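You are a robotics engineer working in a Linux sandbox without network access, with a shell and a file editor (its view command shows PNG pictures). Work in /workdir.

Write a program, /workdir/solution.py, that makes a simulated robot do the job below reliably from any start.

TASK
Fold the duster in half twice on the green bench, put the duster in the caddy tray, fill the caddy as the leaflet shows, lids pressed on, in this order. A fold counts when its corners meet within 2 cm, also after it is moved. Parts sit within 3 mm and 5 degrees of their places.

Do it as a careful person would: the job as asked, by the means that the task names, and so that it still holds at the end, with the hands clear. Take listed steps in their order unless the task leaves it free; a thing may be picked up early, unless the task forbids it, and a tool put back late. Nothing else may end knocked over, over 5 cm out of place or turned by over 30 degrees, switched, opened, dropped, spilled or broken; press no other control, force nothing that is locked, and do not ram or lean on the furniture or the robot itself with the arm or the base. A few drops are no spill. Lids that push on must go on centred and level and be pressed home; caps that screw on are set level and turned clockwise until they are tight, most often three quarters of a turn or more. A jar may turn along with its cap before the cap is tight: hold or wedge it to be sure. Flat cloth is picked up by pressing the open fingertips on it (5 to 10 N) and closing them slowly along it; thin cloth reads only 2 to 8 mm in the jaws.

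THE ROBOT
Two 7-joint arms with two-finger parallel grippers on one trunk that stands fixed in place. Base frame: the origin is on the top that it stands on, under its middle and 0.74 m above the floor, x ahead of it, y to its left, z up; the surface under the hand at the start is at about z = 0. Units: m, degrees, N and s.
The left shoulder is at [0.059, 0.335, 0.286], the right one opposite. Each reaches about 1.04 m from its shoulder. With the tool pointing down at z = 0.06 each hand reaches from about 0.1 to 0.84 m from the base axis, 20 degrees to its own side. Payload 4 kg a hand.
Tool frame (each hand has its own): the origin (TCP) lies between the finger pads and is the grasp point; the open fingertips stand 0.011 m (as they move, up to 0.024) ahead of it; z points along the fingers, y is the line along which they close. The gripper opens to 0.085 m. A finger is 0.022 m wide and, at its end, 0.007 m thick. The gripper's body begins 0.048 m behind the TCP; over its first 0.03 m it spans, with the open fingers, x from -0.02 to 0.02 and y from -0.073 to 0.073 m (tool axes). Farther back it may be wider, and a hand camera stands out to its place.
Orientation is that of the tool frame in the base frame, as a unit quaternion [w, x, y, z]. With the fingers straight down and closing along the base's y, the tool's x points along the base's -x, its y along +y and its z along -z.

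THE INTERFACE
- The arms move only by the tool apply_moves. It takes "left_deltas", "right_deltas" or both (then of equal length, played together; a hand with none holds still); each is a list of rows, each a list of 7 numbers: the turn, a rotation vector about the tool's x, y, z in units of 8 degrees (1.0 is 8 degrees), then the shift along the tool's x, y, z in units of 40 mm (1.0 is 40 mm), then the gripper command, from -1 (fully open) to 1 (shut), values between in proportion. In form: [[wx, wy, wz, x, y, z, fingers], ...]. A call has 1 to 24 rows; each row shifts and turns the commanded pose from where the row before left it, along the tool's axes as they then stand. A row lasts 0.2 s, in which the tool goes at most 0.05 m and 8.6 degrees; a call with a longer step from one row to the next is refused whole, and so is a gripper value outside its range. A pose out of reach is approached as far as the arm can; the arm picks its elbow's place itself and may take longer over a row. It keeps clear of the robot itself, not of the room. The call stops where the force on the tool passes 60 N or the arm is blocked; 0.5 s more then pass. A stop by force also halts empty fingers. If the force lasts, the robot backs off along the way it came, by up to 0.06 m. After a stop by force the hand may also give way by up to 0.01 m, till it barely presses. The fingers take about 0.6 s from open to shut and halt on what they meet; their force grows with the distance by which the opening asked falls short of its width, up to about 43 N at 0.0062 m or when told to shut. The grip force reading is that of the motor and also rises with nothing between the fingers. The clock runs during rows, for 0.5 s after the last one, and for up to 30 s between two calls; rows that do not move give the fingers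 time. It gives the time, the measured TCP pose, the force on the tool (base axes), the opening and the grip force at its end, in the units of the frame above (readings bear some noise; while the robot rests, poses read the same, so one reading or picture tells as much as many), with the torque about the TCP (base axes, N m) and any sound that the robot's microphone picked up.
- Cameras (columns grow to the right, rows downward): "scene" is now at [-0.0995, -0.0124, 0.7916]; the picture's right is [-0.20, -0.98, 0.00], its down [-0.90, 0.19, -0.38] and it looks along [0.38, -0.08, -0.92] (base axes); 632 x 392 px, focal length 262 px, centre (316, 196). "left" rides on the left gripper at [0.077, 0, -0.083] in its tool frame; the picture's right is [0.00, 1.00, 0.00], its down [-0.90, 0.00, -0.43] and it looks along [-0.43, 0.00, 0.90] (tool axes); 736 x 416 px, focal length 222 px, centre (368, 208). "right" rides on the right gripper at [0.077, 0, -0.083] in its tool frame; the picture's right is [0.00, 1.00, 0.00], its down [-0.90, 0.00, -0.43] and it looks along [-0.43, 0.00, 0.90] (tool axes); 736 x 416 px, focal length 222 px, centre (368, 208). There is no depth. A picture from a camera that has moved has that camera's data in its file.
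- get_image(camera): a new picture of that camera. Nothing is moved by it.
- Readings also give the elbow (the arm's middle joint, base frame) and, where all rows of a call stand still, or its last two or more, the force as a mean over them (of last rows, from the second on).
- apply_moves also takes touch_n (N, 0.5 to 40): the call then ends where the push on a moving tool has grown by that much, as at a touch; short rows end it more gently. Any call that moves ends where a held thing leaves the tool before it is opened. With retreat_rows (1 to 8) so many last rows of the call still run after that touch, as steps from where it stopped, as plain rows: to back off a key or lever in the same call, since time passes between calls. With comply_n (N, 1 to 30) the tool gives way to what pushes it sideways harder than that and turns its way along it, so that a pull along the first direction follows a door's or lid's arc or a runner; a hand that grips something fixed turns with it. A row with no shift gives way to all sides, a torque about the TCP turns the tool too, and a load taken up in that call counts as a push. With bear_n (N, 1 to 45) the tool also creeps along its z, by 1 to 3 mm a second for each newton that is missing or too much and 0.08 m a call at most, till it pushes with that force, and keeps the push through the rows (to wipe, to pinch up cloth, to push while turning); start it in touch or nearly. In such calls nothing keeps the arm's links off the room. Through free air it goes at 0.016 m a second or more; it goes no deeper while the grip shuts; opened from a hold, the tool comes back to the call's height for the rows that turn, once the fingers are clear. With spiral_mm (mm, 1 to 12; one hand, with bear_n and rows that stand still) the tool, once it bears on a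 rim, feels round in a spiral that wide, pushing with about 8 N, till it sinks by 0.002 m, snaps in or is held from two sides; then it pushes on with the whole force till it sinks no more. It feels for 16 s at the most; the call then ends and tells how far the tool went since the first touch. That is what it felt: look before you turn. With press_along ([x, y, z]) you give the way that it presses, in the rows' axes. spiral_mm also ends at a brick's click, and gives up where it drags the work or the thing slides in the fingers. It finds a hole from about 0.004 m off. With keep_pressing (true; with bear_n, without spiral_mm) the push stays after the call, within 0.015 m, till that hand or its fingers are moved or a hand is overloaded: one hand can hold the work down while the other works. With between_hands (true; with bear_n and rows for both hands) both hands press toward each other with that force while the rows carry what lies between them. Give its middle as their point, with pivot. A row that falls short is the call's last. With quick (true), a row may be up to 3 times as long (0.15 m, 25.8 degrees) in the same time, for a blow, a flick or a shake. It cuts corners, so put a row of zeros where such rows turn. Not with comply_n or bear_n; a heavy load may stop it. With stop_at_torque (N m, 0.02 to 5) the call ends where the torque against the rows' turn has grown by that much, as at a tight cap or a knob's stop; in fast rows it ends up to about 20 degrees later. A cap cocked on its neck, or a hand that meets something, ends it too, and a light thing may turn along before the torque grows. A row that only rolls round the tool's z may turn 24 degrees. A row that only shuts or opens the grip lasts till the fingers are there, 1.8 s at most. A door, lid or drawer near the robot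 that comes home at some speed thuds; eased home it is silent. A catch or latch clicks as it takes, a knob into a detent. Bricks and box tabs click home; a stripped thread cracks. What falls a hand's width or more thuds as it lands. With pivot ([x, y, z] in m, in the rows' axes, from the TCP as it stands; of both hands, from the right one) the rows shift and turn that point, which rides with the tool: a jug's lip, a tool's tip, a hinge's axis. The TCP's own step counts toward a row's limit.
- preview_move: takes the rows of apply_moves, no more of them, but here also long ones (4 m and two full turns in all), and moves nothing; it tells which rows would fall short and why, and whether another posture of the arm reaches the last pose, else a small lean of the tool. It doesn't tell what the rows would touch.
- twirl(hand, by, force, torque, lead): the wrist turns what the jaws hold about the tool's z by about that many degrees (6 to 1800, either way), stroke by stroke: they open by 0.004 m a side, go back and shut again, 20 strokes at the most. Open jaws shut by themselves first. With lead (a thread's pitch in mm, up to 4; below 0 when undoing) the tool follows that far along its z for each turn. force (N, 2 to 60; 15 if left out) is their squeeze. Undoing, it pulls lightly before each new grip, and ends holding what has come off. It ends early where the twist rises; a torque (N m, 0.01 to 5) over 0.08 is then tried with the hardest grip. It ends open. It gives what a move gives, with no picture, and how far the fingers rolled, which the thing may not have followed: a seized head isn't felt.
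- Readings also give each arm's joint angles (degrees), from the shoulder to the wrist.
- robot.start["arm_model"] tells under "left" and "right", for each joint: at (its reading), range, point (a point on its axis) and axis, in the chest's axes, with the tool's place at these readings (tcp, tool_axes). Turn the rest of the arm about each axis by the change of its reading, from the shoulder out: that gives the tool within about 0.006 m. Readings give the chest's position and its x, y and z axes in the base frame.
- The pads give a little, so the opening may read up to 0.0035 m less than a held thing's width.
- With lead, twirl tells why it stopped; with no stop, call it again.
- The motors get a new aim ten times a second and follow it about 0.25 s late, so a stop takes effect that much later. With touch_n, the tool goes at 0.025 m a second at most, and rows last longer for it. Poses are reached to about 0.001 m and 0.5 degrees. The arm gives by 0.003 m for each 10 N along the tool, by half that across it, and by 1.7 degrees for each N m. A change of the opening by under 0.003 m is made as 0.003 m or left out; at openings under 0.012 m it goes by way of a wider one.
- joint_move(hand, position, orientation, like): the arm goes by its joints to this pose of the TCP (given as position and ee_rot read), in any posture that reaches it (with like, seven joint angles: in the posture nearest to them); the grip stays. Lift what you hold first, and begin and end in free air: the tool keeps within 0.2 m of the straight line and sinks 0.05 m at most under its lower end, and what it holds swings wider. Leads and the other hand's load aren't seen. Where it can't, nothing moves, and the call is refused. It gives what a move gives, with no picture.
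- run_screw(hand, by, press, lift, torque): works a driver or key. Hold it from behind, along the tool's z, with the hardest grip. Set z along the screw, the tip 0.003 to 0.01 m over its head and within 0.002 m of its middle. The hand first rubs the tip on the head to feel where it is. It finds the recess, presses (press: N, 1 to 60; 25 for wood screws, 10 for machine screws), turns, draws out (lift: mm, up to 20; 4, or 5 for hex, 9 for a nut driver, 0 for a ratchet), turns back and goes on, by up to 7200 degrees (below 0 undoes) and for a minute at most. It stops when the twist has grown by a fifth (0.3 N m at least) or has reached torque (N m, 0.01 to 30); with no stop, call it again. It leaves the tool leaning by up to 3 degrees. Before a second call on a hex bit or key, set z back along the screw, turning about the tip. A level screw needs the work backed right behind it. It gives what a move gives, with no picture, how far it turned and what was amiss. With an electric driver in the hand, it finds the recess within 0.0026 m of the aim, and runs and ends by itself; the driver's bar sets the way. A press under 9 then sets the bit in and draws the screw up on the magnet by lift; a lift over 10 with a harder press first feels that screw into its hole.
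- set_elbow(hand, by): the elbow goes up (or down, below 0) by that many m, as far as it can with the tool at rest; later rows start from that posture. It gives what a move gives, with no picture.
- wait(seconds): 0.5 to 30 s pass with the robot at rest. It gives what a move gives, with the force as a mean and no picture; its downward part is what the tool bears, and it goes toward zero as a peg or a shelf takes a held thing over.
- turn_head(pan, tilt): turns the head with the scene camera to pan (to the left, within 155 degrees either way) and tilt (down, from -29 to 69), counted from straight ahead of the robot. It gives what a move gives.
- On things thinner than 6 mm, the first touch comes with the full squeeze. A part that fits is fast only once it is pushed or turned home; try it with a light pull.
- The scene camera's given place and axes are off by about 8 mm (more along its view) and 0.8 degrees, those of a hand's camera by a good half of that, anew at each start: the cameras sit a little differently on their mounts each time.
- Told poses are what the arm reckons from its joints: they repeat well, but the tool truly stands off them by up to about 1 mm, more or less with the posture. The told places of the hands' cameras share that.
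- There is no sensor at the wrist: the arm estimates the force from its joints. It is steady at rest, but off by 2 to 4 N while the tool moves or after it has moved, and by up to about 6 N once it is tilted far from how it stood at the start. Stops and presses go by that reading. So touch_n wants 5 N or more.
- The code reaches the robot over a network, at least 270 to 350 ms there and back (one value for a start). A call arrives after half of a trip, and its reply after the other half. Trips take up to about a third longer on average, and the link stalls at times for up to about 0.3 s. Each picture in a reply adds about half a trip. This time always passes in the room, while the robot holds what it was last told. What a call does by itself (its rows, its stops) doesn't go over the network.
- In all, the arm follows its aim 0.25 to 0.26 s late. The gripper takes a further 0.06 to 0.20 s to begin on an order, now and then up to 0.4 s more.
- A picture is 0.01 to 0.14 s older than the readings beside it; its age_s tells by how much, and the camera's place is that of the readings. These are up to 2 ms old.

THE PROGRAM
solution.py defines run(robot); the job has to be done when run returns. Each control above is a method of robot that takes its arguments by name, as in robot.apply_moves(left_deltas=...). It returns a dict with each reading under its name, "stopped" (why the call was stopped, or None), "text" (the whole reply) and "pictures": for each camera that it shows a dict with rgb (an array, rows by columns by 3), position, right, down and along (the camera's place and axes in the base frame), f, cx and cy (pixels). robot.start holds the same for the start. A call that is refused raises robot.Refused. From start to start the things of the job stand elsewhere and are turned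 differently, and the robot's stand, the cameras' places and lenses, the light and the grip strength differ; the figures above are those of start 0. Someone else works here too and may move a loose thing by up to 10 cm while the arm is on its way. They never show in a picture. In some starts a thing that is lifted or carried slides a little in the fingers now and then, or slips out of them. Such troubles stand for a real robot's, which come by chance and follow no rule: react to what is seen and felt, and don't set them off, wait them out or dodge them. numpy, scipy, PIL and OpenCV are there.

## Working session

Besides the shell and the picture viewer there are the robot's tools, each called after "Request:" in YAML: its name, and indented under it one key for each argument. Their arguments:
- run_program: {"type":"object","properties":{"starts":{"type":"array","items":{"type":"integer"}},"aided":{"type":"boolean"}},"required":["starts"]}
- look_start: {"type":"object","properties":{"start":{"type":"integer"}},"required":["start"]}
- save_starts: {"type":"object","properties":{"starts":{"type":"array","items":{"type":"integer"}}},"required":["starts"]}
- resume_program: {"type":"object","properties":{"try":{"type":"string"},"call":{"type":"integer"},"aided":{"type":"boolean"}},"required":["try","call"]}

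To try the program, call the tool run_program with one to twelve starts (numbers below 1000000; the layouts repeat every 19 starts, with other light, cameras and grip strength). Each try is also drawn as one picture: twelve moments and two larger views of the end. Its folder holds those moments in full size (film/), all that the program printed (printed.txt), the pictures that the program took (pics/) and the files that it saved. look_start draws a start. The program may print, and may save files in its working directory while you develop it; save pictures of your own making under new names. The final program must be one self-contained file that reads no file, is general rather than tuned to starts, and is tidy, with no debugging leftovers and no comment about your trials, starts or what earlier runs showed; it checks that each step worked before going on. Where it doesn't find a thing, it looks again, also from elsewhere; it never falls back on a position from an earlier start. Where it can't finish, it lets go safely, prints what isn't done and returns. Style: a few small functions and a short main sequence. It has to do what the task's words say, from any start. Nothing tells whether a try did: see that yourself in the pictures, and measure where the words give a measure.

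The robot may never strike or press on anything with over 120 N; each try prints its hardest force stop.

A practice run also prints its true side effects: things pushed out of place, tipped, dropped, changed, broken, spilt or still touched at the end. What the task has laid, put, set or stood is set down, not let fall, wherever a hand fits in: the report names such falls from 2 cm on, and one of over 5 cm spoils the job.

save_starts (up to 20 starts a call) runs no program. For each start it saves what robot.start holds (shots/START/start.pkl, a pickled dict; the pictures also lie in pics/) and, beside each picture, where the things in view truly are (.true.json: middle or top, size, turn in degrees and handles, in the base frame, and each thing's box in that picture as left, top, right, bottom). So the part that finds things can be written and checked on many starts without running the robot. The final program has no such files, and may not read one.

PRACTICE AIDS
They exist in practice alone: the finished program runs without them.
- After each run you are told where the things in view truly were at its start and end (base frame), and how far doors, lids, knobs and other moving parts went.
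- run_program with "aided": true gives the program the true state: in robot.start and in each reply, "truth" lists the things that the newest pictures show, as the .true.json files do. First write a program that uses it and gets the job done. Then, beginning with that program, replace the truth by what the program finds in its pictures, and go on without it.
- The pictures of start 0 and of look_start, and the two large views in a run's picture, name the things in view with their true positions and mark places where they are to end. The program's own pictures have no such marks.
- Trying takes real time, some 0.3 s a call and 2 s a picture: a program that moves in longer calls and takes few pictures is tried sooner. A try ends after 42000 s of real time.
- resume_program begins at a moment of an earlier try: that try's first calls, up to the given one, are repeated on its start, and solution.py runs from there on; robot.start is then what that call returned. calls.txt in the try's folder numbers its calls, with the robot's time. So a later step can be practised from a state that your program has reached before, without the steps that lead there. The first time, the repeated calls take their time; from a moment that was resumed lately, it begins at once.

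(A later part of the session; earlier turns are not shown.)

Request:
run_program:
  starts: [190,192,193,195,197,198,200,203,191,202,206,208]
  aided: true

```text
start 190: the program ran to its end; ended at 830 s after 400 calls; force stops 0; side effects: none; picture: runs/079_start190/film.png
truly, at the start (base frame, m): duster middle [0.365, 0.42, 0.017], its own corners [[0.29, 0.347, 0.012], [0.268, 0.432, 0.014], [0.429, 0.43, 0.001], [0.409, 0.327, 0.001]], 25% lying open; green bench top [0.375, -0.085, 0.0], turned 90.0 degrees; caddy tray top [0.415, -0.028, 0.018], turned 90.0 degrees; small oil bottle middle [0.147, -0.386, 0.015], turned -90.0 degrees; small cleaner bottle middle [0.269, -0.431, 0.015], turned 180.0 degrees; small cream bottle middle [0.278, -0.203, 0.053], turned 119.0 degrees; polish tin middle [0.195, 0.052, 0.022], turned -177.0 degrees; polish tin middle [0.272, -0.048, 0.026], turned 83.0 degrees; shine brush middle [0.187, -0.301, 0.023], turned 127.0 degrees; polish knob middle [0.357, -0.447, 0.014], turned -37.0 degrees; polish lid middle [0.466, -0.357, 0.017], turned 21.0 degrees; polish lid middle [0.201, -0.122, 0.016], turned -10.0 degrees; care caddy middle [0.415, -0.107, 0.026], turned -90.0 degrees; caddy board middle [0.365, -0.155, 0.006], turned -90.0 degrees; caddy leaflet middle [0.664, -0.065, 0.133], turned -93.0 degrees
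truly, at the end (base frame, m): duster middle [0.505, 0.427, 0.004], its own corners [[0.331, 0.484, 0.001], [0.61, 0.567, 0.004], [0.663, 0.463, 0.002], [0.395, 0.376, 0.002]], 61% lying open; green bench top [0.375, -0.085, 0.0], turned 90.0 degrees; caddy tray top [0.415, -0.028, 0.018], turned 90.0 degrees; small oil bottle middle [0.147, -0.386, 0.015], turned -90.0 degrees; small cleaner bottle middle [0.269, -0.431, 0.015], turned 180.0 degrees; small cream bottle middle [0.278, -0.203, 0.053], turned 119.0 degrees; polish tin middle [0.195, 0.052, 0.022], turned -177.0 degrees; polish tin middle [0.272, -0.048, 0.026], turned 83.0 degrees; shine brush middle [0.187, -0.301, 0.023], turned 127.0 degrees; polish knob middle [0.357, -0.447, 0.014], turned -37.0 degrees; polish lid middle [0.466, -0.357, 0.017], turned 21.0 degrees; polish lid middle [0.201, -0.122, 0.016], turned -10.0 degrees; care caddy middle [0.415, -0.107, 0.026], turned -90.0 degrees; caddy board middle [0.365, -0.155, 0.006], turned -90.0 degrees; leather coin purse middle [0.405, 0.596, 0.008], turned -4.0 degrees; caddy leaflet middle [0.664, -0.065, 0.133], turned -93.0 degrees
truly, parts that move: brown mailer right lid wing turns from 90 (shut) to 0 (open) degrees: 0 at the start, 0 to 0 on the way, 0 at the end; brown mailer right inner wall turns from 90 (shut) to 0 (open) degrees: 0 at the start, 0 to 0 on the way, 0 at the end; brown mailer right wall top turns from 90 (shut) to 0 (open) degrees: 0 at the start, 0 to 0 on the way, 0 at the end; brown mailer right outer wall turns from 90 (shut) to 0 (open) degrees: -0 at the start, -0 to -0 on the way, -0 at the end
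duster: the fingers closed on nothing; trying again

start 192: the program ran to its end; ended at 353 s after 161 calls; force stops 0; side effects: none; picture: runs/079_start192/film.png
truly, at the start (base frame, m): duster middle [0.385, 0.302, 0.017], its own corners [[0.294, 0.245, 0.001], [0.292, 0.323, 0.018], [0.478, 0.327, 0.001], [0.451, 0.223, 0.001]], 25% lying open; green bench top [0.375, -0.185, 0.0], turned 90.0 degrees; caddy tray top [0.415, -0.128, 0.018], turned 90.0 degrees; small oil bottle middle [0.335, -0.545, 0.015], turned -1.0 degrees; small cleaner bottle middle [0.305, -0.423, 0.053], turned 77.0 degrees; small cream bottle middle [0.383, -0.432, 0.053], turned -52.0 degrees; polish tin middle [0.213, -0.021, 0.026], turned -176.0 degrees; polish tin middle [0.192, -0.11, 0.021], turned 115.0 degrees; shine brush middle [0.234, -0.507, 0.023], turned 149.0 degrees; polish knob middle [0.413, -0.547, 0.014], turned -157.0 degrees; polish lid middle [0.26, -0.311, 0.017], turned -22.0 degrees; polish lid middle [0.225, -0.192, 0.017], turned -94.0 degrees; care caddy middle [0.415, -0.207, 0.026], turned -90.0 degrees
truly, at the end (base frame, m): duster middle [0.414, -0.119, 0.021], its own corners [[0.349, -0.043, 0.024], [0.355, -0.043, 0.019], [0.349, -0.042, 0.02], [0.348, -0.045, 0.022]], 27% lying open; green bench top [0.375, -0.185, 0.0], turned 90.0 degrees; caddy tray top [0.415, -0.128, 0.018], turned 90.0 degrees; small oil bottle middle [0.335, -0.545, 0.015], turned -1.0 degrees; small cleaner bottle middle [0.305, -0.423, 0.053], turned 77.0 degrees; small cream bottle middle [0.383, -0.432, 0.053], turned -52.0 degrees; polish tin middle [0.213, -0.021, 0.026], turned -176.0 degrees; polish tin middle [0.192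, -0.11, 0.021], turned 115.0 degrees; shine brush middle [0.234, -0.507, 0.023], turned 149.0 degrees; polish knob middle [0.413, -0.547, 0.014], turned -157.0 degrees; polish lid middle [0.26, -0.311, 0.017], turned -22.0 degrees; polish lid middle [0.225, -0.192, 0.017], turned -94.0 degrees; care caddy middle [0.415, -0.207, 0.026], turned -90.0 degrees; caddy board middle [0.365, -0.255, 0.006], turned -90.0 degrees; caddy leaflet middle [0.648, -0.245, 0.133], turned -89.0 degrees
truly, parts that move: brown mailer right inner wall turns from 90 (shut) to 0 (open) degrees: 0 at the start, 0 to 0 on the way, 0 at the end; brown mailer right wall top turns from 90 (shut) to 0 (open) degrees: 0 at the start, 0 to 0 on the way, 0 at the end; brown mailer right lid wing turns from 90 (shut) to 0 (open) degrees: 0 at the start, 0 to 0 on the way, 0 at the end
The duster lies folded in the tray and the caddy is filled.

start 193: the program ran to its end; ended at 854 s after 394 calls; force stops 0; side effects: none; picture: runs/079_start193/film.png
truly, at the start (base frame, m): duster middle [0.337, 0.361, 0.019], its own corners [[0.265, 0.293, 0.001], [0.25, 0.381, 0.011], [0.421, 0.374, 0.001], [0.403, 0.288, 0.001]], 23% lying open; green bench top [0.325, -0.135, 0.0], turned 90.0 degrees; caddy tray top [0.365, -0.078, 0.018], turned 90.0 degrees; small oil bottle middle [0.47, -0.489, 0.015], turned 2.0 degrees; small cream bottle middle [0.443, -0.368, 0.053], turned 72.0 degrees; polish tin middle [0.2, -0.01, 0.026], turned -90.0 degrees; polish tin middle [0.171, -0.096, 0.026], turned 12.0 degrees; shine brush middle [0.178, -0.351, 0.028], turned -77.0 degrees; polish knob middle [0.381, -0.396, 0.035], turned -117.0 degrees; polish lid middle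 [0.2, -0.267, 0.017], turned 90.0 degrees; polish lid middle [0.166, -0.17, 0.017], turned 173.0 degrees; caddy leaflet middle [0.616, -0.127, 0.133], turned -89.0 degrees; care caddy middle [0.365, -0.157, 0.026], turned -90.0 degrees; caddy board middle [0.315, -0.205, 0.006], turned -90.0 degrees
truly, at the end (base frame, m): duster middle [0.498, 0.196, 0.009], its own corners [[0.626, 0.074, 0.014], [0.416, 0.26, 0.005], [0.402, 0.244, 0.001], [0.414, 0.065, 0.001]], 45% lying open; green bench top [0.325, -0.135, 0.0], turned 90.0 degrees; caddy tray top [0.365, -0.078, 0.018], turned 90.0 degrees; small oil bottle middle [0.47, -0.489, 0.015], turned 2.0 degrees; small cleaner bottle middle [0.212, -0.481, 0.015], turned 0.0 degrees; small cream bottle middle [0.443, -0.368, 0.053], turned 72.0 degrees; polish tin middle [0.2, -0.01, 0.026], turned -90.0 degrees; polish tin middle [0.171, -0.096, 0.026], turned 12.0 degrees; shine brush middle [0.178, -0.351, 0.028], turned -77.0 degrees; polish knob middle [0.381, -0.396, 0.035], turned -117.0 degrees; polish lid middle [0.2, -0.267, 0.017], turned 90.0 degrees; polish lid middle [0.166, -0.17, 0.017], turned 173.0 degrees; care caddy middle [0.365, -0.157, 0.026], turned -90.0 degrees; caddy board middle [0.315, -0.205, 0.006], turned -90.0 degrees; caddy leaflet middle [0.616, -0.127, 0.133], turned -89.0 degrees
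truly, parts that move: brown mailer right inner wall turns from 90 (shut) to 0 (open) degrees: 0 at the start, 0 to 0 on the way, 0 at the end; brown mailer right wall top turns from 90 (shut) to 0 (open) degrees: 0 at the start, 0 to 0 on the way, 0 at the end; brown mailer right lid wing turns from 90 (shut) to 0 (open) degrees: 0 at the start, 0 to 0 on the way, 0 at the end; brown mailer right back ear turns from 90 (shut) to 0 (open) degrees: 0 at the start, 0 to 0 on the way, 0 at the end

start 195: the program ran to its end; ended at 409 s after 199 calls; force stops 0; side effects: none; picture: runs/079_start195/film.png
truly, at the start (base frame, m): duster middle [0.403, 0.285, 0.016], its own corners [[0.307, 0.26, 0.001], [0.335, 0.346, 0.01], [0.473, 0.257, 0.001], [0.415, 0.185, 0.001]], 25% lying open; green bench top [0.375, -0.185, 0.0], turned 90.0 degrees; caddy tray top [0.415, -0.128, 0.018], turned 90.0 degrees; small oil bottle middle [0.269, -0.388, 0.053], turned 101.0 degrees; small cleaner bottle middle [0.571, -0.51, 0.015], turned -112.0 degrees; small cream bottle middle [0.47, -0.549, 0.015], turned -179.0 degrees; polish tin middle [0.208, -0.05, 0.026], turned -23.0 degrees; polish tin middle [0.192, -0.128, 0.021], turned -96.0 degrees; shine brush middle [0.194, -0.45, 0.025], turned 162.0 degrees; polish knob middle [0.315, -0.553, 0.014], turned -170.0 degrees; polish lid middle [0.228, -0.31, 0.017], turned 36.0 degrees; polish lid middle [0.25, -0.231, 0.017], turned 90.0 degrees; care caddy middle [0.415, -0.207, 0.026], turned -90.0 degrees; caddy board middle [0.365, -0.255, 0.006], turned -90.0 degrees; caddy leaflet middle [0.666, -0.245, 0.133], turned -91.0 degrees
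truly, at the end (base frame, m): duster middle [0.407, -0.126, 0.021], its own corners [[0.334, -0.06, 0.024], [0.339, -0.056, 0.019], [0.332, -0.057, 0.02], [0.332, -0.061, 0.022]], 27% lying open; green bench top [0.375, -0.185, 0.0], turned 90.0 degrees; caddy tray top [0.415, -0.128, 0.018], turned 90.0 degrees; small oil bottle middle [0.269, -0.388, 0.053], turned 101.0 degrees; small cleaner bottle middle [0.571, -0.51, 0.015], turned -112.0 degrees; small cream bottle middle [0.47, -0.549, 0.015], turned -179.0 degrees; polish tin middle [0.208, -0.05, 0.026], turned -23.0 degrees; polish tin middle [0.192, -0.128, 0.021], turned -96.0 degrees; shine brush middle [0.194, -0.45, 0.025], turned 162.0 degrees; polish knob middle [0.315, -0.553, 0.014], turned -170.0 degrees; polish lid middle [0.228, -0.31, 0.017], turned 36.0 degrees; polish lid middle [0.25, -0.231, 0.017], turned 90.0 degrees; care caddy middle [0.415, -0.207, 0.026], turned -90.0 degrees; caddy board middle [0.365, -0.255, 0.006], turned -90.0 degrees; caddy leaflet middle [0.666, -0.245, 0.133], turned -91.0 degrees
truly, parts that move: brown mailer right outer wall turns from 90 (shut) to 0 (open) degrees: -0 at the start, -0 to -0 on the way, -0 at the end; brown mailer right front ear turns from 90 (shut) to 0 (open) degrees: -0 at the start, -0 to -0 on the way, -0 at the end; brown mailer right inner wall turns from 90 (shut) to 0 (open) degrees: 0 at the start, 0 to 0 on the way, 0 at the end; brown mailer right wall top turns from 90 (shut) to 0 (open) degrees: 0 at the start, 0 to 0 on the way, 0 at the end
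The duster lies folded in the tray and the caddy is filled.

start 197: the program ran to its end; ended at 448 s after 228 calls; force stops 0; side effects: none; picture: runs/079_start197/film.png
truly, at the start (base frame, m): duster middle [0.412, 0.358, 0.016], its own corners [[0.336, 0.304, 0.001], [0.322, 0.392, 0.011], [0.485, 0.348, 0.001], [0.445, 0.264, 0.001]], 25% lying open; green bench top [0.375, -0.085, 0.0], turned 90.0 degrees; caddy tray top [0.415, -0.028, 0.018], turned 90.0 degrees; small oil bottle middle [0.386, -0.407, 0.041], turned -50.0 degrees; small cleaner bottle middle [0.522, -0.345, 0.053], turned -94.0 degrees; small cream bottle middle [0.328, -0.431, 0.015], turned 0.0 degrees; polish tin middle [0.231, 0.093, 0.021], turned -31.0 degrees; polish tin middle [0.213, -0.015, 0.026], turned -40.0 degrees; shine brush middle [0.209, -0.311, 0.028], turned 47.0 degrees; polish knob middle [0.218, -0.386, 0.035], turned -31.0 degrees; polish lid middle [0.25, -0.217, 0.017], turned 90.0 degrees; polish lid middle [0.25, -0.131, 0.017], turned 90.0 degrees; caddy leaflet middle [0.648, -0.082, 0.133], turned -92.0 degrees; care caddy middle [0.415, -0.107, 0.026], turned -90.0 degrees; caddy board middle [0.365, -0.155, 0.006], turned -90.0 degrees
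truly, at the end (base frame, m): duster middle [0.408, -0.023, 0.022], its own corners [[0.339, 0.048, 0.023], [0.344, 0.052, 0.019], [0.336, 0.043, 0.021], [0.333, 0.045, 0.022]], 27% lying open; green bench top [0.375, -0.085, 0.0], turned 90.0 degrees; caddy tray top [0.415, -0.029, 0.018], turned 90.0 degrees; small oil bottle middle [0.386, -0.407, 0.041], turned -50.0 degrees; small cleaner bottle middle [0.522, -0.345, 0.053], turned -94.0 degrees; small cream bottle middle [0.328, -0.431, 0.015], turned 0.0 degrees; polish tin middle [0.231, 0.093, 0.021], turned -31.0 degrees; polish tin middle [0.213, -0.015, 0.026], turned -40.0 degrees; shine brush middle [0.209, -0.311, 0.028], turned 47.0 degrees; polish knob middle [0.218, -0.386, 0.035], turned -31.0 degrees; polish lid middle [0.25, -0.217, 0.017], turned 90.0 degrees; polish lid middle [0.25, -0.131, 0.017], turned 90.0 degrees; care caddy middle [0.415, -0.108, 0.026], turned -90.0 degrees; caddy board middle [0.365, -0.155, 0.006], turned -90.0 degrees; caddy leaflet middle [0.648, -0.082, 0.133], turned -92.0 degrees
truly, parts that move: brown mailer right inner wall turns from 90 (shut) to 0 (open) degrees: 0 at the start, 0 to 0 on the way, 0 at the end; brown mailer right outer wall turns from 90 (shut) to 0 (open) degrees: -0 at the start, -0 to -0 on the way, -0 at the end; brown mailer right wall top turns from 90 (shut) to 0 (open) degrees: 0 at the start, 0 to 0 on the way, 0 at the end
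The duster lies folded in the tray and the caddy is filled.

start 198: the program ran to its end; ended at 826 s after 401 calls; force stops 0; side effects: none; picture: runs/079_start198/film.png
truly, at the start (base frame, m): duster middle [0.329, 0.331, 0.017], its own corners [[0.239, 0.271, 0.006], [0.24, 0.351, 0.009], [0.41, 0.35, 0.001], [0.349, 0.234, 0.001]], 25% lying open; green bench top [0.375, -0.185, 0.0], turned 90.0 degrees; caddy tray top [0.415, -0.128, 0.018], turned 90.0 degrees; small oil bottle middle [0.452, -0.418, 0.053], turned -179.0 degrees; small cleaner bottle middle [0.504, -0.44, 0.053], turned -78.0 degrees; small cream bottle middle [0.315, -0.532, 0.015], turned -176.0 degrees; polish tin middle [0.256, -0.041, 0.026], turned -117.0 degrees; polish tin middle [0.25, -0.145, 0.026], turned -90.0 degrees; shine brush middle [0.165, -0.433, 0.014], turned 77.0 degrees; polish knob middle [0.373, -0.43, 0.035], turned 89.0 degrees; polish lid middle [0.221, -0.317, 0.017], turned -162.0 degrees; polish lid middle [0.214, -0.237, 0.017], turned 175.0 degrees; care caddy middle [0.415, -0.207, 0.026], turned -90.0 degrees; caddy leaflet middle [0.675, -0.188, 0.133], turned -90.0 degrees; caddy board middle [0.365, -0.255, 0.006], turned -90.0 degrees
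truly, at the end (base frame, m): duster middle [0.534, 0.296, 0.005], its own corners [[0.446, 0.224, 0.027], [0.354, 0.304, 0.003], [0.586, 0.475, 0.002], [0.661, 0.368, 0.003]], 64% lying open; green bench top [0.375, -0.185, 0.0], turned 90.0 degrees; caddy tray top [0.415, -0.128, 0.018], turned 90.0 degrees; small oil bottle middle [0.452, -0.418, 0.053], turned -179.0 degrees; small cleaner bottle middle [0.504, -0.44, 0.053], turned -78.0 degrees; small cream bottle middle [0.315, -0.532, 0.015], turned -176.0 degrees; polish tin middle [0.256, -0.041, 0.026], turned -117.0 degrees; polish tin middle [0.25, -0.145, 0.026], turned -90.0 degrees; shine brush middle [0.165, -0.433, 0.014], turned 77.0 degrees; polish knob middle [0.373, -0.43, 0.035], turned 89.0 degrees; polish lid middle [0.221, -0.317, 0.017], turned -162.0 degrees; polish lid middle [0.214, -0.237, 0.017], turned 175.0 degrees; care caddy middle [0.415, -0.207, 0.026], turned -90.0 degrees; caddy board middle [0.365, -0.255, 0.006], turned -90.0 degrees; leather coin purse middle [0.405, 0.496, 0.008], turned -4.0 degrees; caddy leaflet middle [0.675, -0.188, 0.133], turned -90.0 degrees
truly, parts that move: brown mailer right lid wing turns from 90 (shut) to 0 (open) degrees: 0 at the start, 0 to 0 on the way, 0 at the end; brown mailer right inner wall turns from 90 (shut) to 0 (open) degrees: 0 at the start, 0 to 0 on the way, 0 at the end; brown mailer right wall top turns from 90 (shut) to 0 (open) degrees: 0 at the start, 0 to 0 on the way, 0 at the end
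duster: stopped in row 7 (right hand): the held thing left the tool; the commanded pose is now the measured one; trying again

start 200: the program ran to its end; ended at 748 s after 383 calls; force stops 0; side effects: none; picture: runs/079_start200/film.png
truly, at the start (base frame, m): duster middle [0.442, 0.405, 0.019], its own corners [[0.345, 0.358, 0.005], [0.353, 0.431, 0.021], [0.513, 0.407, 0.001], [0.47, 0.313, 0.001]], 22% lying open; green bench top [0.375, -0.085, 0.0], turned 90.0 degrees; caddy tray top [0.415, -0.028, 0.018], turned 90.0 degrees; small oil bottle middle [0.474, -0.448, 0.015], turned -1.0 degrees; small cleaner bottle middle [0.471, -0.32, 0.053], turned -169.0 degrees; small cream bottle middle [0.401, -0.351, 0.053], turned 106.0 degrees; polish tin middle [0.228, 0.046, 0.026], turned 33.0 degrees; polish tin middle [0.194, -0.053, 0.022], turned -79.0 degrees; shine brush middle [0.222, -0.296, 0.028], turned 14.0 degrees; polish knob middle [0.265, -0.365, 0.035], turned 45.0 degrees; polish lid middle [0.198, -0.215, 0.015], turned -52.0 degrees; polish lid middle [0.208, -0.129, 0.017], turned -84.0 degrees; care caddy middle [0.415, -0.107, 0.026], turned -90.0 degrees; caddy board middle [0.365, -0.155, 0.006], turned -90.0 degrees; caddy leaflet middle [0.66, -0.137, 0.133], turned -85.0 degrees
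truly, at the end (base frame, m): duster middle [0.382, 0.287, 0.002], its own corners [[0.228, 0.232, 0.004], [0.437, 0.44, 0.003], [0.436, 0.442, 0.001], [0.227, 0.231, 0.001]], 51% lying open; green bench top [0.375, -0.085, 0.0], turned 90.0 degrees; caddy tray top [0.415, -0.028, 0.018], turned 90.0 degrees; small oil bottle middle [0.474, -0.448, 0.015], turned -1.0 degrees; small cleaner bottle middle [0.471, -0.32, 0.053], turned -169.0 degrees; small cream bottle middle [0.401, -0.351, 0.053], turned 106.0 degrees; polish tin middle [0.228, 0.046, 0.026], turned 33.0 degrees; polish tin middle [0.194, -0.053, 0.022], turned -79.0 degrees; shine brush middle [0.222, -0.296, 0.028], turned 14.0 degrees; polish knob middle [0.265, -0.365, 0.035], turned 45.0 degrees; polish lid middle [0.198, -0.215, 0.015], turned -52.0 degrees; polish lid middle [0.208, -0.129, 0.017], turned -84.0 degrees; care caddy middle [0.415, -0.107, 0.026], turned -90.0 degrees; leather coin purse middle [0.405, 0.596, 0.008], turned -4.0 degrees; caddy board middle [0.365, -0.155, 0.006], turned -90.0 degrees; balm tin middle [0.275, 0.596, 0.008], turned -85.0 degrees
truly, parts that move: brown mailer right inner wall turns from 90 (shut) to 0 (open) degrees: 0 at the start, 0 to 0 on the way, 0 at the end; brown mailer right wall top turns from 90 (shut) to 0 (open) degrees: 0 at the start, 0 to 0 on the way, 0 at the end; brown mailer right lid wing turns from 90 (shut) to 0 (open) degrees: 0 at the start, 0 to 0 on the way, 0 at the end

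start 203: the program ran to its end; ended at 333 s after 164 calls; force stops 0; side effects: none; picture: runs/079_start203/film.png
truly, at the start (base frame, m): duster middle [0.453, 0.41, 0.02], its own corners [[0.364, 0.356, 0.011], [0.371, 0.443, 0.003], [0.518, 0.391, 0.001], [0.481, 0.316, 0.001]], 21% lying open; green bench top [0.375, -0.085, 0.0], turned 90.0 degrees; caddy tray top [0.415, -0.028, 0.018], turned 90.0 degrees; small oil bottle middle [0.475, -0.372, 0.053], turned 134.0 degrees; small cleaner bottle middle [0.365, -0.335, 0.053], turned 68.0 degrees; small cream bottle middle [0.164, -0.337, 0.015], turned 89.0 degrees; polish tin middle [0.271, 0.028, 0.026], turned -87.0 degrees; polish tin middle [0.195, 0.014, 0.022], turned -17.0 degrees; shine brush middle [0.276, -0.332, 0.028], turned 4.0 degrees; polish knob middle [0.318, -0.459, 0.014], turned 170.0 degrees; polish lid middle [0.25, -0.217, 0.017], turned 90.0 degrees; polish lid middle [0.215, -0.116, 0.017], turned -87.0 degrees; care caddy middle [0.415, -0.107, 0.026], turned -90.0 degrees; caddy board middle [0.365, -0.155, 0.006], turned -90.0 degrees; caddy leaflet middle [0.65, -0.174, 0.133], turned -89.0 degrees
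truly, at the end (base frame, m): duster middle [0.409, -0.026, 0.021], its own corners [[0.338, 0.041, 0.024], [0.343, 0.047, 0.019], [0.335, 0.045, 0.02], [0.334, 0.04, 0.022]], 27% lying open; green bench top [0.375, -0.085, 0.0], turned 90.0 degrees; caddy tray top [0.415, -0.028, 0.018], turned 90.0 degrees; small oil bottle middle [0.475, -0.372, 0.053], turned 134.0 degrees; small cleaner bottle middle [0.365, -0.335, 0.053], turned 68.0 degrees; small cream bottle middle [0.164, -0.337, 0.015], turned 89.0 degrees; polish tin middle [0.271, 0.028, 0.026], turned -87.0 degrees; polish tin middle [0.195, 0.014, 0.022], turned -17.0 degrees; shine brush middle [0.276, -0.332, 0.028], turned 3.0 degrees; polish knob middle [0.318, -0.459, 0.014], turned 170.0 degrees; polish lid middle [0.25, -0.217, 0.017], turned 90.0 degrees; polish lid middle [0.215, -0.116, 0.017], turned -87.0 degrees; care caddy middle [0.415, -0.107, 0.026], turned -90.0 degrees; caddy board middle [0.365, -0.155, 0.006], turned -90.0 degrees; caddy leaflet middle [0.65, -0.174, 0.133], turned -89.0 degrees
truly, parts that move: brown mailer right inner wall turns from 90 (shut) to 0 (open) degrees: 0 at the start, 0 to 0 on the way, 0 at the end; brown mailer right wall top turns from 90 (shut) to 0 (open) degrees: 0 at the start, 0 to 0 on the way, 0 at the end
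The duster lies folded in the tray and the caddy is filled.

start 191: the program ran to its end; ended at 452 s after 223 calls; force stops 0; side effects: none; picture: runs/079_start191/film.png
truly, at the start (base frame, m): duster middle [0.391, 0.361, 0.022], its own corners [[0.322, 0.299, 0.005], [0.308, 0.387, 0.001], [0.439, 0.337, 0.025], [0.438, 0.268, 0.001]], 20% lying open; green bench top [0.325, -0.135, 0.0], turned 90.0 degrees; caddy tray top [0.365, -0.078, 0.018], turned 90.0 degrees; small oil bottle middle [0.414, -0.489, 0.015], turned 2.0 degrees; small cleaner bottle middle [0.264, -0.383, 0.053], turned -104.0 degrees; small cream bottle middle [0.31, -0.395, 0.053], turned -90.0 degrees; polish tin middle [0.184, 0.043, 0.021], turned -31.0 degrees; polish tin middle [0.175, -0.051, 0.026], turned -46.0 degrees; shine brush middle [0.185, -0.407, 0.028], turned -102.0 degrees; polish knob middle [0.26, -0.432, 0.035], turned 76.0 degrees; polish lid middle [0.192, -0.315, 0.017], turned -172.0 degrees; polish lid middle [0.178, -0.169, 0.017], turned -65.0 degrees; caddy leaflet middle [0.593, -0.259, 0.133], turned -90.0 degrees; care caddy middle [0.365, -0.157, 0.026], turned -90.0 degrees; caddy board middle [0.315, -0.205, 0.006], turned -90.0 degrees
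truly, at the end (base frame, m): duster middle [0.366, -0.071, 0.022], its own corners [[0.311, 0.012, 0.02], [0.299, 0.003, 0.021], [0.297, 0.003, 0.025], [0.308, 0.003, 0.025]], 27% lying open; green bench top [0.325, -0.135, 0.0], turned 90.0 degrees; caddy tray top [0.365, -0.078, 0.018], turned 90.0 degrees; small oil bottle middle [0.414, -0.489, 0.015], turned 2.0 degrees; small cleaner bottle middle [0.264, -0.383, 0.053], turned -104.0 degrees; small cream bottle middle [0.31, -0.395, 0.053], turned -90.0 degrees; polish tin middle [0.184, 0.043, 0.021], turned -31.0 degrees; polish tin middle [0.175, -0.051, 0.026], turned -46.0 degrees; shine brush middle [0.185, -0.407, 0.028], turned -102.0 degrees; polish knob middle [0.26, -0.432, 0.035], turned 76.0 degrees; polish lid middle [0.192, -0.315, 0.017], turned -172.0 degrees; polish lid middle [0.178, -0.169, 0.017], turned -65.0 degrees; care caddy middle [0.365, -0.157, 0.026], turned -90.0 degrees; caddy board middle [0.315, -0.205, 0.006], turned -90.0 degrees; caddy leaflet middle [0.593, -0.259, 0.133], turned -90.0 degrees
truly, parts that move: brown mailer right lid wing turns from 90 (shut) to 0 (open) degrees: 0 at the start, 0 to 0 on the way, 0 at the end; brown mailer right inner wall turns from 90 (shut) to 0 (open) degrees: 0 at the start, 0 to 0 on the way, 0 at the end; brown mailer right back ear turns from 90 (shut) to 0 (open) degrees: 0 at the start, 0 to 0 on the way, 0 at the end; brown mailer right wall top turns from 90 (shut) to 0 (open) degrees: 0 at the start, 0 to 0 on the way, 0 at the end; brown mailer right outer wall turns from 90 (shut) to 0 (open) degrees: -0 at the start, -0 to -0 on the way, -0 at the end
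duster: the duster is not in the fingers; trying again
The duster lies folded in the tray and the caddy is filled.

start 202: the program ran to its end; ended at 686 s after 359 calls; force stops 0; side effects: none; picture: runs/079_start202/film.png
truly, at the start (base frame, m): duster middle [0.398, 0.289, 0.018], its own corners [[0.33, 0.22, 0.01], [0.308, 0.315, 0.005], [0.453, 0.268, 0.025], [0.455, 0.212, 0.001]], 21% lying open; green bench top [0.375, -0.185, 0.0], turned 90.0 degrees; caddy tray top [0.415, -0.128, 0.018], turned 90.0 degrees; small oil bottle middle [0.221, -0.546, 0.015], turned 180.0 degrees; small cleaner bottle middle [0.499, -0.549, 0.015], turned -180.0 degrees; small cream bottle middle [0.346, -0.538, 0.015], turned 178.0 degrees; polish tin middle [0.25, -0.06, 0.026], turned -90.0 degrees; polish tin middle [0.25, -0.145, 0.026], turned -90.0 degrees; shine brush middle [0.237, -0.427, 0.028], turned -90.0 degrees; polish knob middle [0.409, -0.53, 0.014], turned 6.0 degrees; polish lid middle [0.218, -0.314, 0.017], turned 170.0 degrees; polish lid middle [0.219, -0.219, 0.017], turned 100.0 degrees; care caddy middle [0.415, -0.207, 0.026], turned -90.0 degrees; caddy board middle [0.365, -0.255, 0.006], turned -90.0 degrees; caddy leaflet middle [0.649, -0.196, 0.133], turned -88.0 degrees
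truly, at the end (base frame, m): duster middle [0.388, 0.153, 0.002], its own corners [[0.309, 0.01, 0.005], [0.503, 0.017, 0.011], [0.533, 0.291, 0.009], [0.333, 0.299, 0.004]], 84% lying open; green bench top [0.375, -0.185, 0.0], turned 90.0 degrees; caddy tray top [0.415, -0.128, 0.018], turned 90.0 degrees; small cleaner bottle middle [0.499, -0.549, 0.015], turned -180.0 degrees; small cream bottle middle [0.346, -0.538, 0.015], turned 178.0 degrees; polish tin middle [0.25, -0.06, 0.026], turned -90.0 degrees; polish tin middle [0.25, -0.145, 0.026], turned -90.0 degrees; shine brush middle [0.237, -0.427, 0.028], turned -90.0 degrees; polish knob middle [0.409, -0.53, 0.014], turned 6.0 degrees; polish lid middle [0.218, -0.314, 0.017], turned 170.0 degrees; polish lid middle [0.219, -0.219, 0.017], turned 100.0 degrees; care caddy middle [0.415, -0.207, 0.026], turned -90.0 degrees; caddy board middle [0.365, -0.255, 0.006], turned -90.0 degrees; caddy leaflet middle [0.649, -0.196, 0.133], turned -88.0 degrees
truly, parts that move: brown mailer right inner wall turns from 90 (shut) to 0 (open) degrees: 0 at the start, 0 to 0 on the way, 0 at the end; brown mailer right lid wing turns from 90 (shut) to 0 (open) degrees: 0 at the start, 0 to 0 on the way, 0 at the end; brown mailer right front ear turns from 90 (shut) to 0 (open) degrees: -0 at the start, -0 to -0 on the way, -0 at the end; brown mailer right wall top turns from 90 (shut) to 0 (open) degrees: 0 at the start, 0 to 0 on the way, 0 at the end
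duster: the fingers closed on nothing; trying again

start 206: the program ran to its end; ended at 803 s after 394 calls; force stops 0; side effects: none; picture: runs/079_start206/film.png
truly, at the start (base frame, m): duster middle [0.372, 0.397, 0.021], its own corners [[0.32, 0.367, 0.001], [0.292, 0.436, 0.003], [0.402, 0.368, 0.029], [0.413, 0.305, 0.001]], 20% lying open; green bench top [0.375, -0.085, 0.0], turned 90.0 degrees; caddy tray top [0.415, -0.028, 0.018], turned 90.0 degrees; small oil bottle middle [0.309, -0.325, 0.053], turned 101.0 degrees; small cleaner bottle middle [0.486, -0.442, 0.015], turned -179.0 degrees; small cream bottle middle [0.36, -0.345, 0.053], turned -90.0 degrees; polish tin middle [0.196, 0.053, 0.023], turned 125.0 degrees; polish tin middle [0.25, -0.045, 0.026], turned -90.0 degrees; shine brush middle [0.206, -0.399, 0.025], turned 26.0 degrees; polish knob middle [0.363, -0.438, 0.014], turned -10.0 degrees; polish lid middle [0.25, -0.217, 0.017], turned 90.0 degrees; polish lid middle [0.226, -0.139, 0.017], turned -116.0 degrees; caddy leaflet middle [0.663, -0.095, 0.133], turned -87.0 degrees; care caddy middle [0.415, -0.107, 0.026], turned -90.0 degrees; caddy board middle [0.365, -0.155, 0.006], turned -90.0 degrees
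truly, at the end (base frame, m): duster middle [0.418, 0.254, 0.003], its own corners [[0.272, 0.109, 0.006], [0.546, 0.106, 0.005], [0.569, 0.399, 0.003], [0.301, 0.384, 0.024]], 94% lying open; green bench top [0.375, -0.085, 0.0], turned 90.0 degrees; caddy tray top [0.415, -0.028, 0.018], turned 90.0 degrees; small oil bottle middle [0.309, -0.325, 0.053], turned 101.0 degrees; small cleaner bottle middle [0.486, -0.442, 0.015], turned -179.0 degrees; small cream bottle middle [0.36, -0.345, 0.053], turned -90.0 degrees; polish tin middle [0.196, 0.053, 0.023], turned 125.0 degrees; polish tin middle [0.25, -0.045, 0.026], turned -90.0 degrees; shine brush middle [0.206, -0.399, 0.025], turned 26.0 degrees; polish knob middle [0.363, -0.438, 0.014], turned -10.0 degrees; polish lid middle [0.25, -0.217, 0.017], turned 90.0 degrees; polish lid middle [0.226, -0.139, 0.017], turned -116.0 degrees; care caddy middle [0.415, -0.107, 0.026], turned -90.0 degrees; caddy board middle [0.365, -0.155, 0.006], turned -90.0 degrees; caddy leaflet middle [0.663, -0.095, 0.133], turned -87.0 degrees
truly, parts that move: brown mailer right lid wing turns from 90 (shut) to 0 (open) degrees: 0 at the start, 0 to 0 on the way, 0 at the end; brown mailer right outer wall turns from 90 (shut) to 0 (open) degrees: -0 at the start, -0 to -0 on the way, -0 at the end; brown mailer right front ear turns from 90 (shut) to 0 (open) degrees: -0 at the start, -0 to -0 on the way, -0 at the end; brown mailer right inner wall turns from 90 (shut) to 0 (open) degrees: 0 at the start, 0 to 0 on the way, 0 at the end; brown mailer right wall top turns from 90 (shut) to 0 (open) degrees: 0 at the start, 0 to 0 on the way, 0 at the end

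start 208: the program ran to its end; ended at 725 s after 366 calls; force stops 0; side effects: none; picture: runs/079_start208/film.png
truly, at the start (base frame, m): duster middle [0.341, 0.354, 0.02], its own corners [[0.29, 0.325, 0.001], [0.259, 0.388, 0.008], [0.353, 0.327, 0.05], [0.395, 0.26, 0.001]], 20% lying open; green bench top [0.375, -0.135, 0.0], turned 90.0 degrees; caddy tray top [0.415, -0.078, 0.018], turned 90.0 degrees; small oil bottle middle [0.391, -0.481, 0.015], turned 0.0 degrees; small cleaner bottle middle [0.509, -0.429, 0.053], turned -2.0 degrees; small cream bottle middle [0.413, -0.37, 0.053], turned 23.0 degrees; polish tin middle [0.219, -0.016, 0.026], turned 172.0 degrees; polish tin middle [0.211, -0.095, 0.026], turned 57.0 degrees; shine brush middle [0.2, -0.347, 0.027], turned -177.0 degrees; polish knob middle [0.297, -0.395, 0.035], turned -90.0 degrees; polish lid middle [0.25, -0.267, 0.017], turned 90.0 degrees; polish lid middle [0.207, -0.188, 0.017], turned 166.0 degrees; caddy leaflet middle [0.671, -0.203, 0.133], turned -87.0 degrees; care caddy middle [0.415, -0.157, 0.026], turned -90.0 degrees; caddy board middle [0.365, -0.205, 0.006], turned -90.0 degrees
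truly, at the end (base frame, m): duster middle [0.5, 0.281, 0.002], its own corners [[0.382, 0.151, 0.001], [0.369, 0.424, 0.001], [0.66, 0.411, 0.005], [0.597, 0.132, 0.001]], 85% lying open; green bench top [0.375, -0.135, 0.0], turned 90.0 degrees; caddy tray top [0.415, -0.078, 0.018], turned 90.0 degrees; small oil bottle middle [0.391, -0.481, 0.015], turned 0.0 degrees; small cleaner bottle middle [0.509, -0.429, 0.053], turned -2.0 degrees; small cream bottle middle [0.413, -0.37, 0.053], turned 23.0 degrees; polish tin middle [0.219, -0.016, 0.026], turned 172.0 degrees; polish tin middle [0.211, -0.095, 0.026], turned 57.0 degrees; shine brush middle [0.2, -0.347, 0.027], turned -177.0 degrees; polish knob middle [0.297, -0.395, 0.035], turned -90.0 degrees; polish lid middle [0.25, -0.267, 0.017], turned 90.0 degrees; polish lid middle [0.207, -0.188, 0.017], turned 166.0 degrees; care caddy middle [0.415, -0.157, 0.026], turned -90.0 degrees; caddy board middle [0.365, -0.205, 0.006], turned -90.0 degrees; leather coin purse middle [0.405, 0.546, 0.008], turned -4.0 degrees; caddy leaflet middle [0.671, -0.203, 0.133], turned -87.0 degrees
truly, parts that move: brown mailer right inner wall turns from 90 (shut) to 0 (open) degrees: 0 at the start, 0 to 0 on the way, 0 at the end; brown mailer right wall top turns from 90 (shut) to 0 (open) degrees: 0 at the start, 0 to 0 on the way, 0 at the end; brown mailer right lid wing turns from 90 (shut) to 0 (open) degrees: 0 at the start, 0 to 0 on the way, 0 at the end
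```

```bash
cd /workdir && python3 dev/seq.py 079
```

```text
190 31:.25 d 52:.58 d 67:.98hhhh d 82:.99hhhh 106:L2g[9,7] G[119,129,41,53] 136:L2g[10,6] S-[60,67] 161:.38 d 176:.38 S-[60,89] 201:.35 d 216:.48 d 231:L2g[4,64] !empty 247:L2g[4,68] d 262:L2g[4,68] s9-[19,67] 290:.48 d 305:.57 d 319:.62 d 333:.61 s10-[24,65] 361:.51 d 376:.61 d 391:.63 d
191 28:.2 P[0] !duster is not in 55:.2 P[24] 76:.36 d 91:.61 d 106:.68 d 121:.95-hhh d 136:1.0hhhh 168:L2g[8,7] G[131,120,53,46] 202:L4g15 223:L4g17
192 32:.25 d 53:.58 d 68:.98hhhh d 84:.99hhhh 108:L2g[7,8] G[124,131,53,31] 142:L4g14 161:L4g8
193 30:.23 d 52:.53 d 68:.79 d 83:.97hhhh d 98:.95hhh d 113:.98hhhh d 128:.96hhhh 160:L2g[8,9] G[111,130,38,32] 191:L2g[13,6] S-[35,64] 216:.36 d 231:.37 S-[122,80] 257:.36 d 272:.46 d 287:.48 H[19] 303:.36 d 319:.37 H[61] 335:.24 d 350:.26 H[58] 366:.29 d 385:.32 d
195 31:.25 d 51:.54 d 68:.94hh-h d 83:.95hh-h T24[32] 103:.88hh-h d 121:.99hhhh 146:L2g[6,5] G[126,130,52,40] 180:L4g13 199:L4g9
197 31:.25 d 53:.53 d 68:.87hh-h d 83:.98hh-h d 98:.96hhh d 113:.98hhh T24[23] 133:.97hhh d 151:1.0hhhh 175:L2g[7,4] G[128,128,49,52] 209:L4g14 228:L4g13
198 29:.25 d 50:.58 d 65:.98hhhh d 80:.98hhhh d 95:.98hhhh d 110:.98hhhh 134:L2g[8,5] G[123,129,48,44] 168:L4g16 187:g10 H[19] 203:.44 d 218:.45 s11-[37,37] 246:.65 d 261:.71 d 279:.71 s15-[41,41] !slip 306:.19 d 320:.26 d 335:.42 d 350:.56 d 365:.54 s15+[22,41] 392:.53 d
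200 32:.22 d 53:.54 d 68:.98hhhh d 83:.98hhhh d 99:.99hhh d 114:1.0hhhh 137:L2g[5,6] G[128,130,48,37] forced 167:L2g[4,5] S-[44,41] 192:.49 d 206:.57 d 220:.71 d 235:.69 d 250:.76 d 264:.81hhhh d 278:.79 d 293:.76 d 308:.76 S-[44,30] 332:.8 d 350:.95hhhh d 365:1.0hhhh
202 30:.21 d 51:.44 d 66:.5 d 81:.71 d 96:.91h--h d 111:.91hh-- T22[23] 131:.8 d 146:.9hhh- d 161:.89hhh- d 176:.96hhh- d 191:.95hhh- d 206:.96hhh T40[44] 226:.94hhh d 241:.96hhh d 256:.96hhh d 271:.96hhh d 286:.96hhh SF-[23,29] 311:.84-h- d 326:.86-h- !empty 350:.81-h- d
203 32:.21 d 53:.5 d 73:.98hhhh d 88:.99hhhh 111:L2g[3,4] G[127,129,44,48] 145:L4g12 164:L4g12
206 31:.2 P[16] 52:.53 d 67:.93hh-h d 82:.95hh-h d 97:.98hhhh d 112:1.0hhhh 136:L2g[5,4] G[129,111,40,32] forced 166:L2g[3,15] s23-[48,44] 191:.4 d 206:L2g[8,13] d 221:L2g[7,13] s24-[48,96] 245:.49 d 260:.59 d 275:.57 H[32] 291:.4 d 305:.41 s22-[20,48] 330:.38 d 345:.41 S+[40,36] 370:.56 d 385:.77 d
208 34:.2 P[19] 56:.43 d 71:.69 d 86:.72 d 101:.93hhh d 116:1.0hhh d 131:1.0hhh T18[27] 151:.99hhh d 166:.99hhh d 181:.99hhh T23[35] 201:.98hhh d 216:.99hhh d 230:1.0hhh T18[41] 249:.98-hhh d 264:.99hhh d 285:.98hhh d 300:.99hhh d 315:.99hhh S-[32,24] 342:.84hhh d 357:.82hhh d
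```

```bash
cd /workdir && cat dev/t_r.py | head -30; for s in 190 193 206 200 192 191; do echo == $s; grep -E "L 2|pinched|shut|ACT G|leans" runs/079_start$s/log.txt | sed -n '3,10p' | cut -c1-170; done; grep -E "VIEW (168|187)" runs/079_start198/log.txt
```

```text
# overviews of resumed runs: t_r.py cols scale RUN...
import sys; sys.path.insert(0,'/workdir/dev')
from views import *
out=[]
for x in sys.argv[3:]:
    run=glob.glob(f'runs/{x}_start*')[0]; r=Rec(ns,run); L=open(run+'/log.txt').read()
    for n in map(int,re.findall(r'VIEW (\d+)',L)):
        P,d=pair(r,n); V=TopView(P,centre(P,d)); out.append(show(V,P[1:],d and d['own_corners'],text=f'{x}/{n}'))
k=float(sys.argv[2]); cv2.imwrite('v/a.png',cv2.resize(grid(out,int(sys.argv[1])),None,fx=k,fy=k,interpolation=cv2.INTER_AREA))
== 190
[  381]     pinched 93 [0.0024, 0.0024] [[-155,-261,1],[-121,33,1],[134,18,1],[106,-278,1]]
[  520] VIEW 106 t 218 L 2 [384,393] [148,299,147,293] bl [1,3,4,4] w 2 hem 9 open 0.52 GAP [9,7] z[3,3,1,1]
[  520]   leans [4, 11]
[  633]   shut 117 [(0.0055, 11)]
[  747]   shut 123 [(0.0041, 4)]
[  769]     pinched 126 [0.0041, 0.0053] [[-113,-77,3],[69,102,3],[74,110,1],[-108,-74,1]]
[  769] ACT G[119,129,41,53]
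[  879] VIEW 136 t 291 L 2 [384,390] [291,146,292,148] bl [2,2,3,2] w 2 hem 11 open 0.52 GAP [10,6] z[3,3,1,1]
== 193
[  566]     pinched 141 [0.0026, 0.0026] [[-171,-257,1],[-122,36,1],[133,10,1],[92,-260,4]]
[  718] VIEW 160 t 338 L 2 [381,440] [300,144,291,149] bl [3,3,1,3] w 3 hem 9 open 0.52 GAP [8,9] z[3,3,1,1]
[  718]   leans [4, 9]
[  787]   shut 172 [(0.0035, 9)]
[  938]   shut 178 [(0.0045, 4)]
[  961]     pinched 181 [0.0038, 0.0032] [[-111,-80,3],[59,98,3],[68,112,1],[-106,-81,1]]
[  961] ACT G[111,130,38,32]
[ 1099] VIEW 191 t 411 L 2 [382,438] [291,144,293,148] bl [2,0,4,3] w 2 hem 13 open 0.51 GAP [13,6] z[3,3,1,1]
== 206
[  647]   shut 122 [(0.0032, 3), (0.0036, 6)]
[  650]     pinched 123 [0.0032, 0.0036] [[-126,42,1],[131,6,1],[96,-290,1],[-159,-254,1]]
[  778] VIEW 136 t 283 L 2 [383,393] [146,294,148,295] bl [1,5,2,2] w 2 hem 4 open 0.51 GAP [5,4] z[2,1,1,3]
[  778]   leans [4, 11]
[  852]   shut 147 [(0.0036, 10)]
[  954]   shut 153 [(0.0044, 4)]
[  975]     pinched 156 [0.004, 0.0032] [[82,110,2],[80,107,1],[-109,-72,1],[-97,-61,3]]
[  975] ACT G[129,111,40,32]
== 200
[  428]     pinched 125 [0.0022, 0.0022] [[-175,-251,1],[-124,41,1],[134,1,9],[83,-288,1]]
[  549] VIEW 137 t 269 L 2 [385,391] [149,296,150,294] bl [1,3,3,4] w 1 hem 4 open 0.52 GAP [5,6] z[3,4,1,1]
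[  549]   leans [3, 10]
[  626]   shut 148 [(0.0037, 9)]
[  736]   shut 154 [(0.0048, 4)]
[  757]     pinched 157 [0.0048, 0.0037] [[-111,-81,3],[75,107,4],[78,110,1],[-106,-80,1]]
[  757] ACT G[128,130,48,37]
[  828] VIEW 167 t 332 L 2 [385,388] [293,147,290,147] bl [3,3,2,1] w 2 hem 4 open 0.52 GAP [4,5] z[3,4,1,1]
== 192
[  430]     pinched 95 [0.0031, 0.0025] [[-155,-264,1],[-123,32,1],[134,18,1],[107,-277,1]]
[  569] VIEW 108 t 228 L 2 [383,441] [299,147,293,148] bl [2,4,1,2] w 1 hem 8 open 0.51 GAP [7,8] z[3,3,1,1]
[  569]   leans [3, 6]
[  678]   shut 119 [(0.0031, 6)]
[  817]   shut 125 [(0.0053, 2)]
[  835]     pinched 128 [0.0053, 0.0031] [[-113,-79,3],[78,103,3],[80,110,1],[-108,-77,1]]
[  835] ACT G[124,131,53,31]
[ 1034]   shut 150 [(0.0053, 20)]
== 191
[  591]   leans [0, 5]
[  637]   shut 148 [(0.0021, 0), (0.0024, 5)]
[  640]     pinched 149 [0.0021, 0.0024] [[-130,25,1],[131,21,1],[136,-276,5],[-125,-269,1]]
[  784] VIEW 168 t 326 L 2 [385,441] [145,297,149,295] bl [0,4,3,2] w 2 hem 6 open 0.51 GAP [8,7] z[1,1,1,3]
[  784]   leans [4, 10]
[  874]   shut 179 [(0.0046, 10)]
[  990]   shut 185 [(0.008, 4)]
[ 1012]     pinched 188 [0.0053, 0.0046] [[78,113,2],[75,109,1],[-109,-71,1],[-101,-62,2]]
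[ 1091] VIEW 168 t 343 L 4 [342,318] [149,151,147,151] bl [3,2,3,3] w 1 hem 4 open 0.27 GAP 16 [[-1,4,4],[11,-6,1],[0,0,1],[-1,1,3]]
[ 1254] VIEW 187 t 384 L None [400,84] [152,168,151,166] bl [0,0,7,3] w 15 hem 21 open 0.26 GAP 10 [[4,-2,24],[9,1,19],[0,0,20],[0,-3,22]]
```

```bash
cd /workdir && python3 dev/views.py 079 4 1 190:106,136,161 198:187 193:191,216 200:192,293 208:116,230,315 202:286
```

```text
(no output)
```

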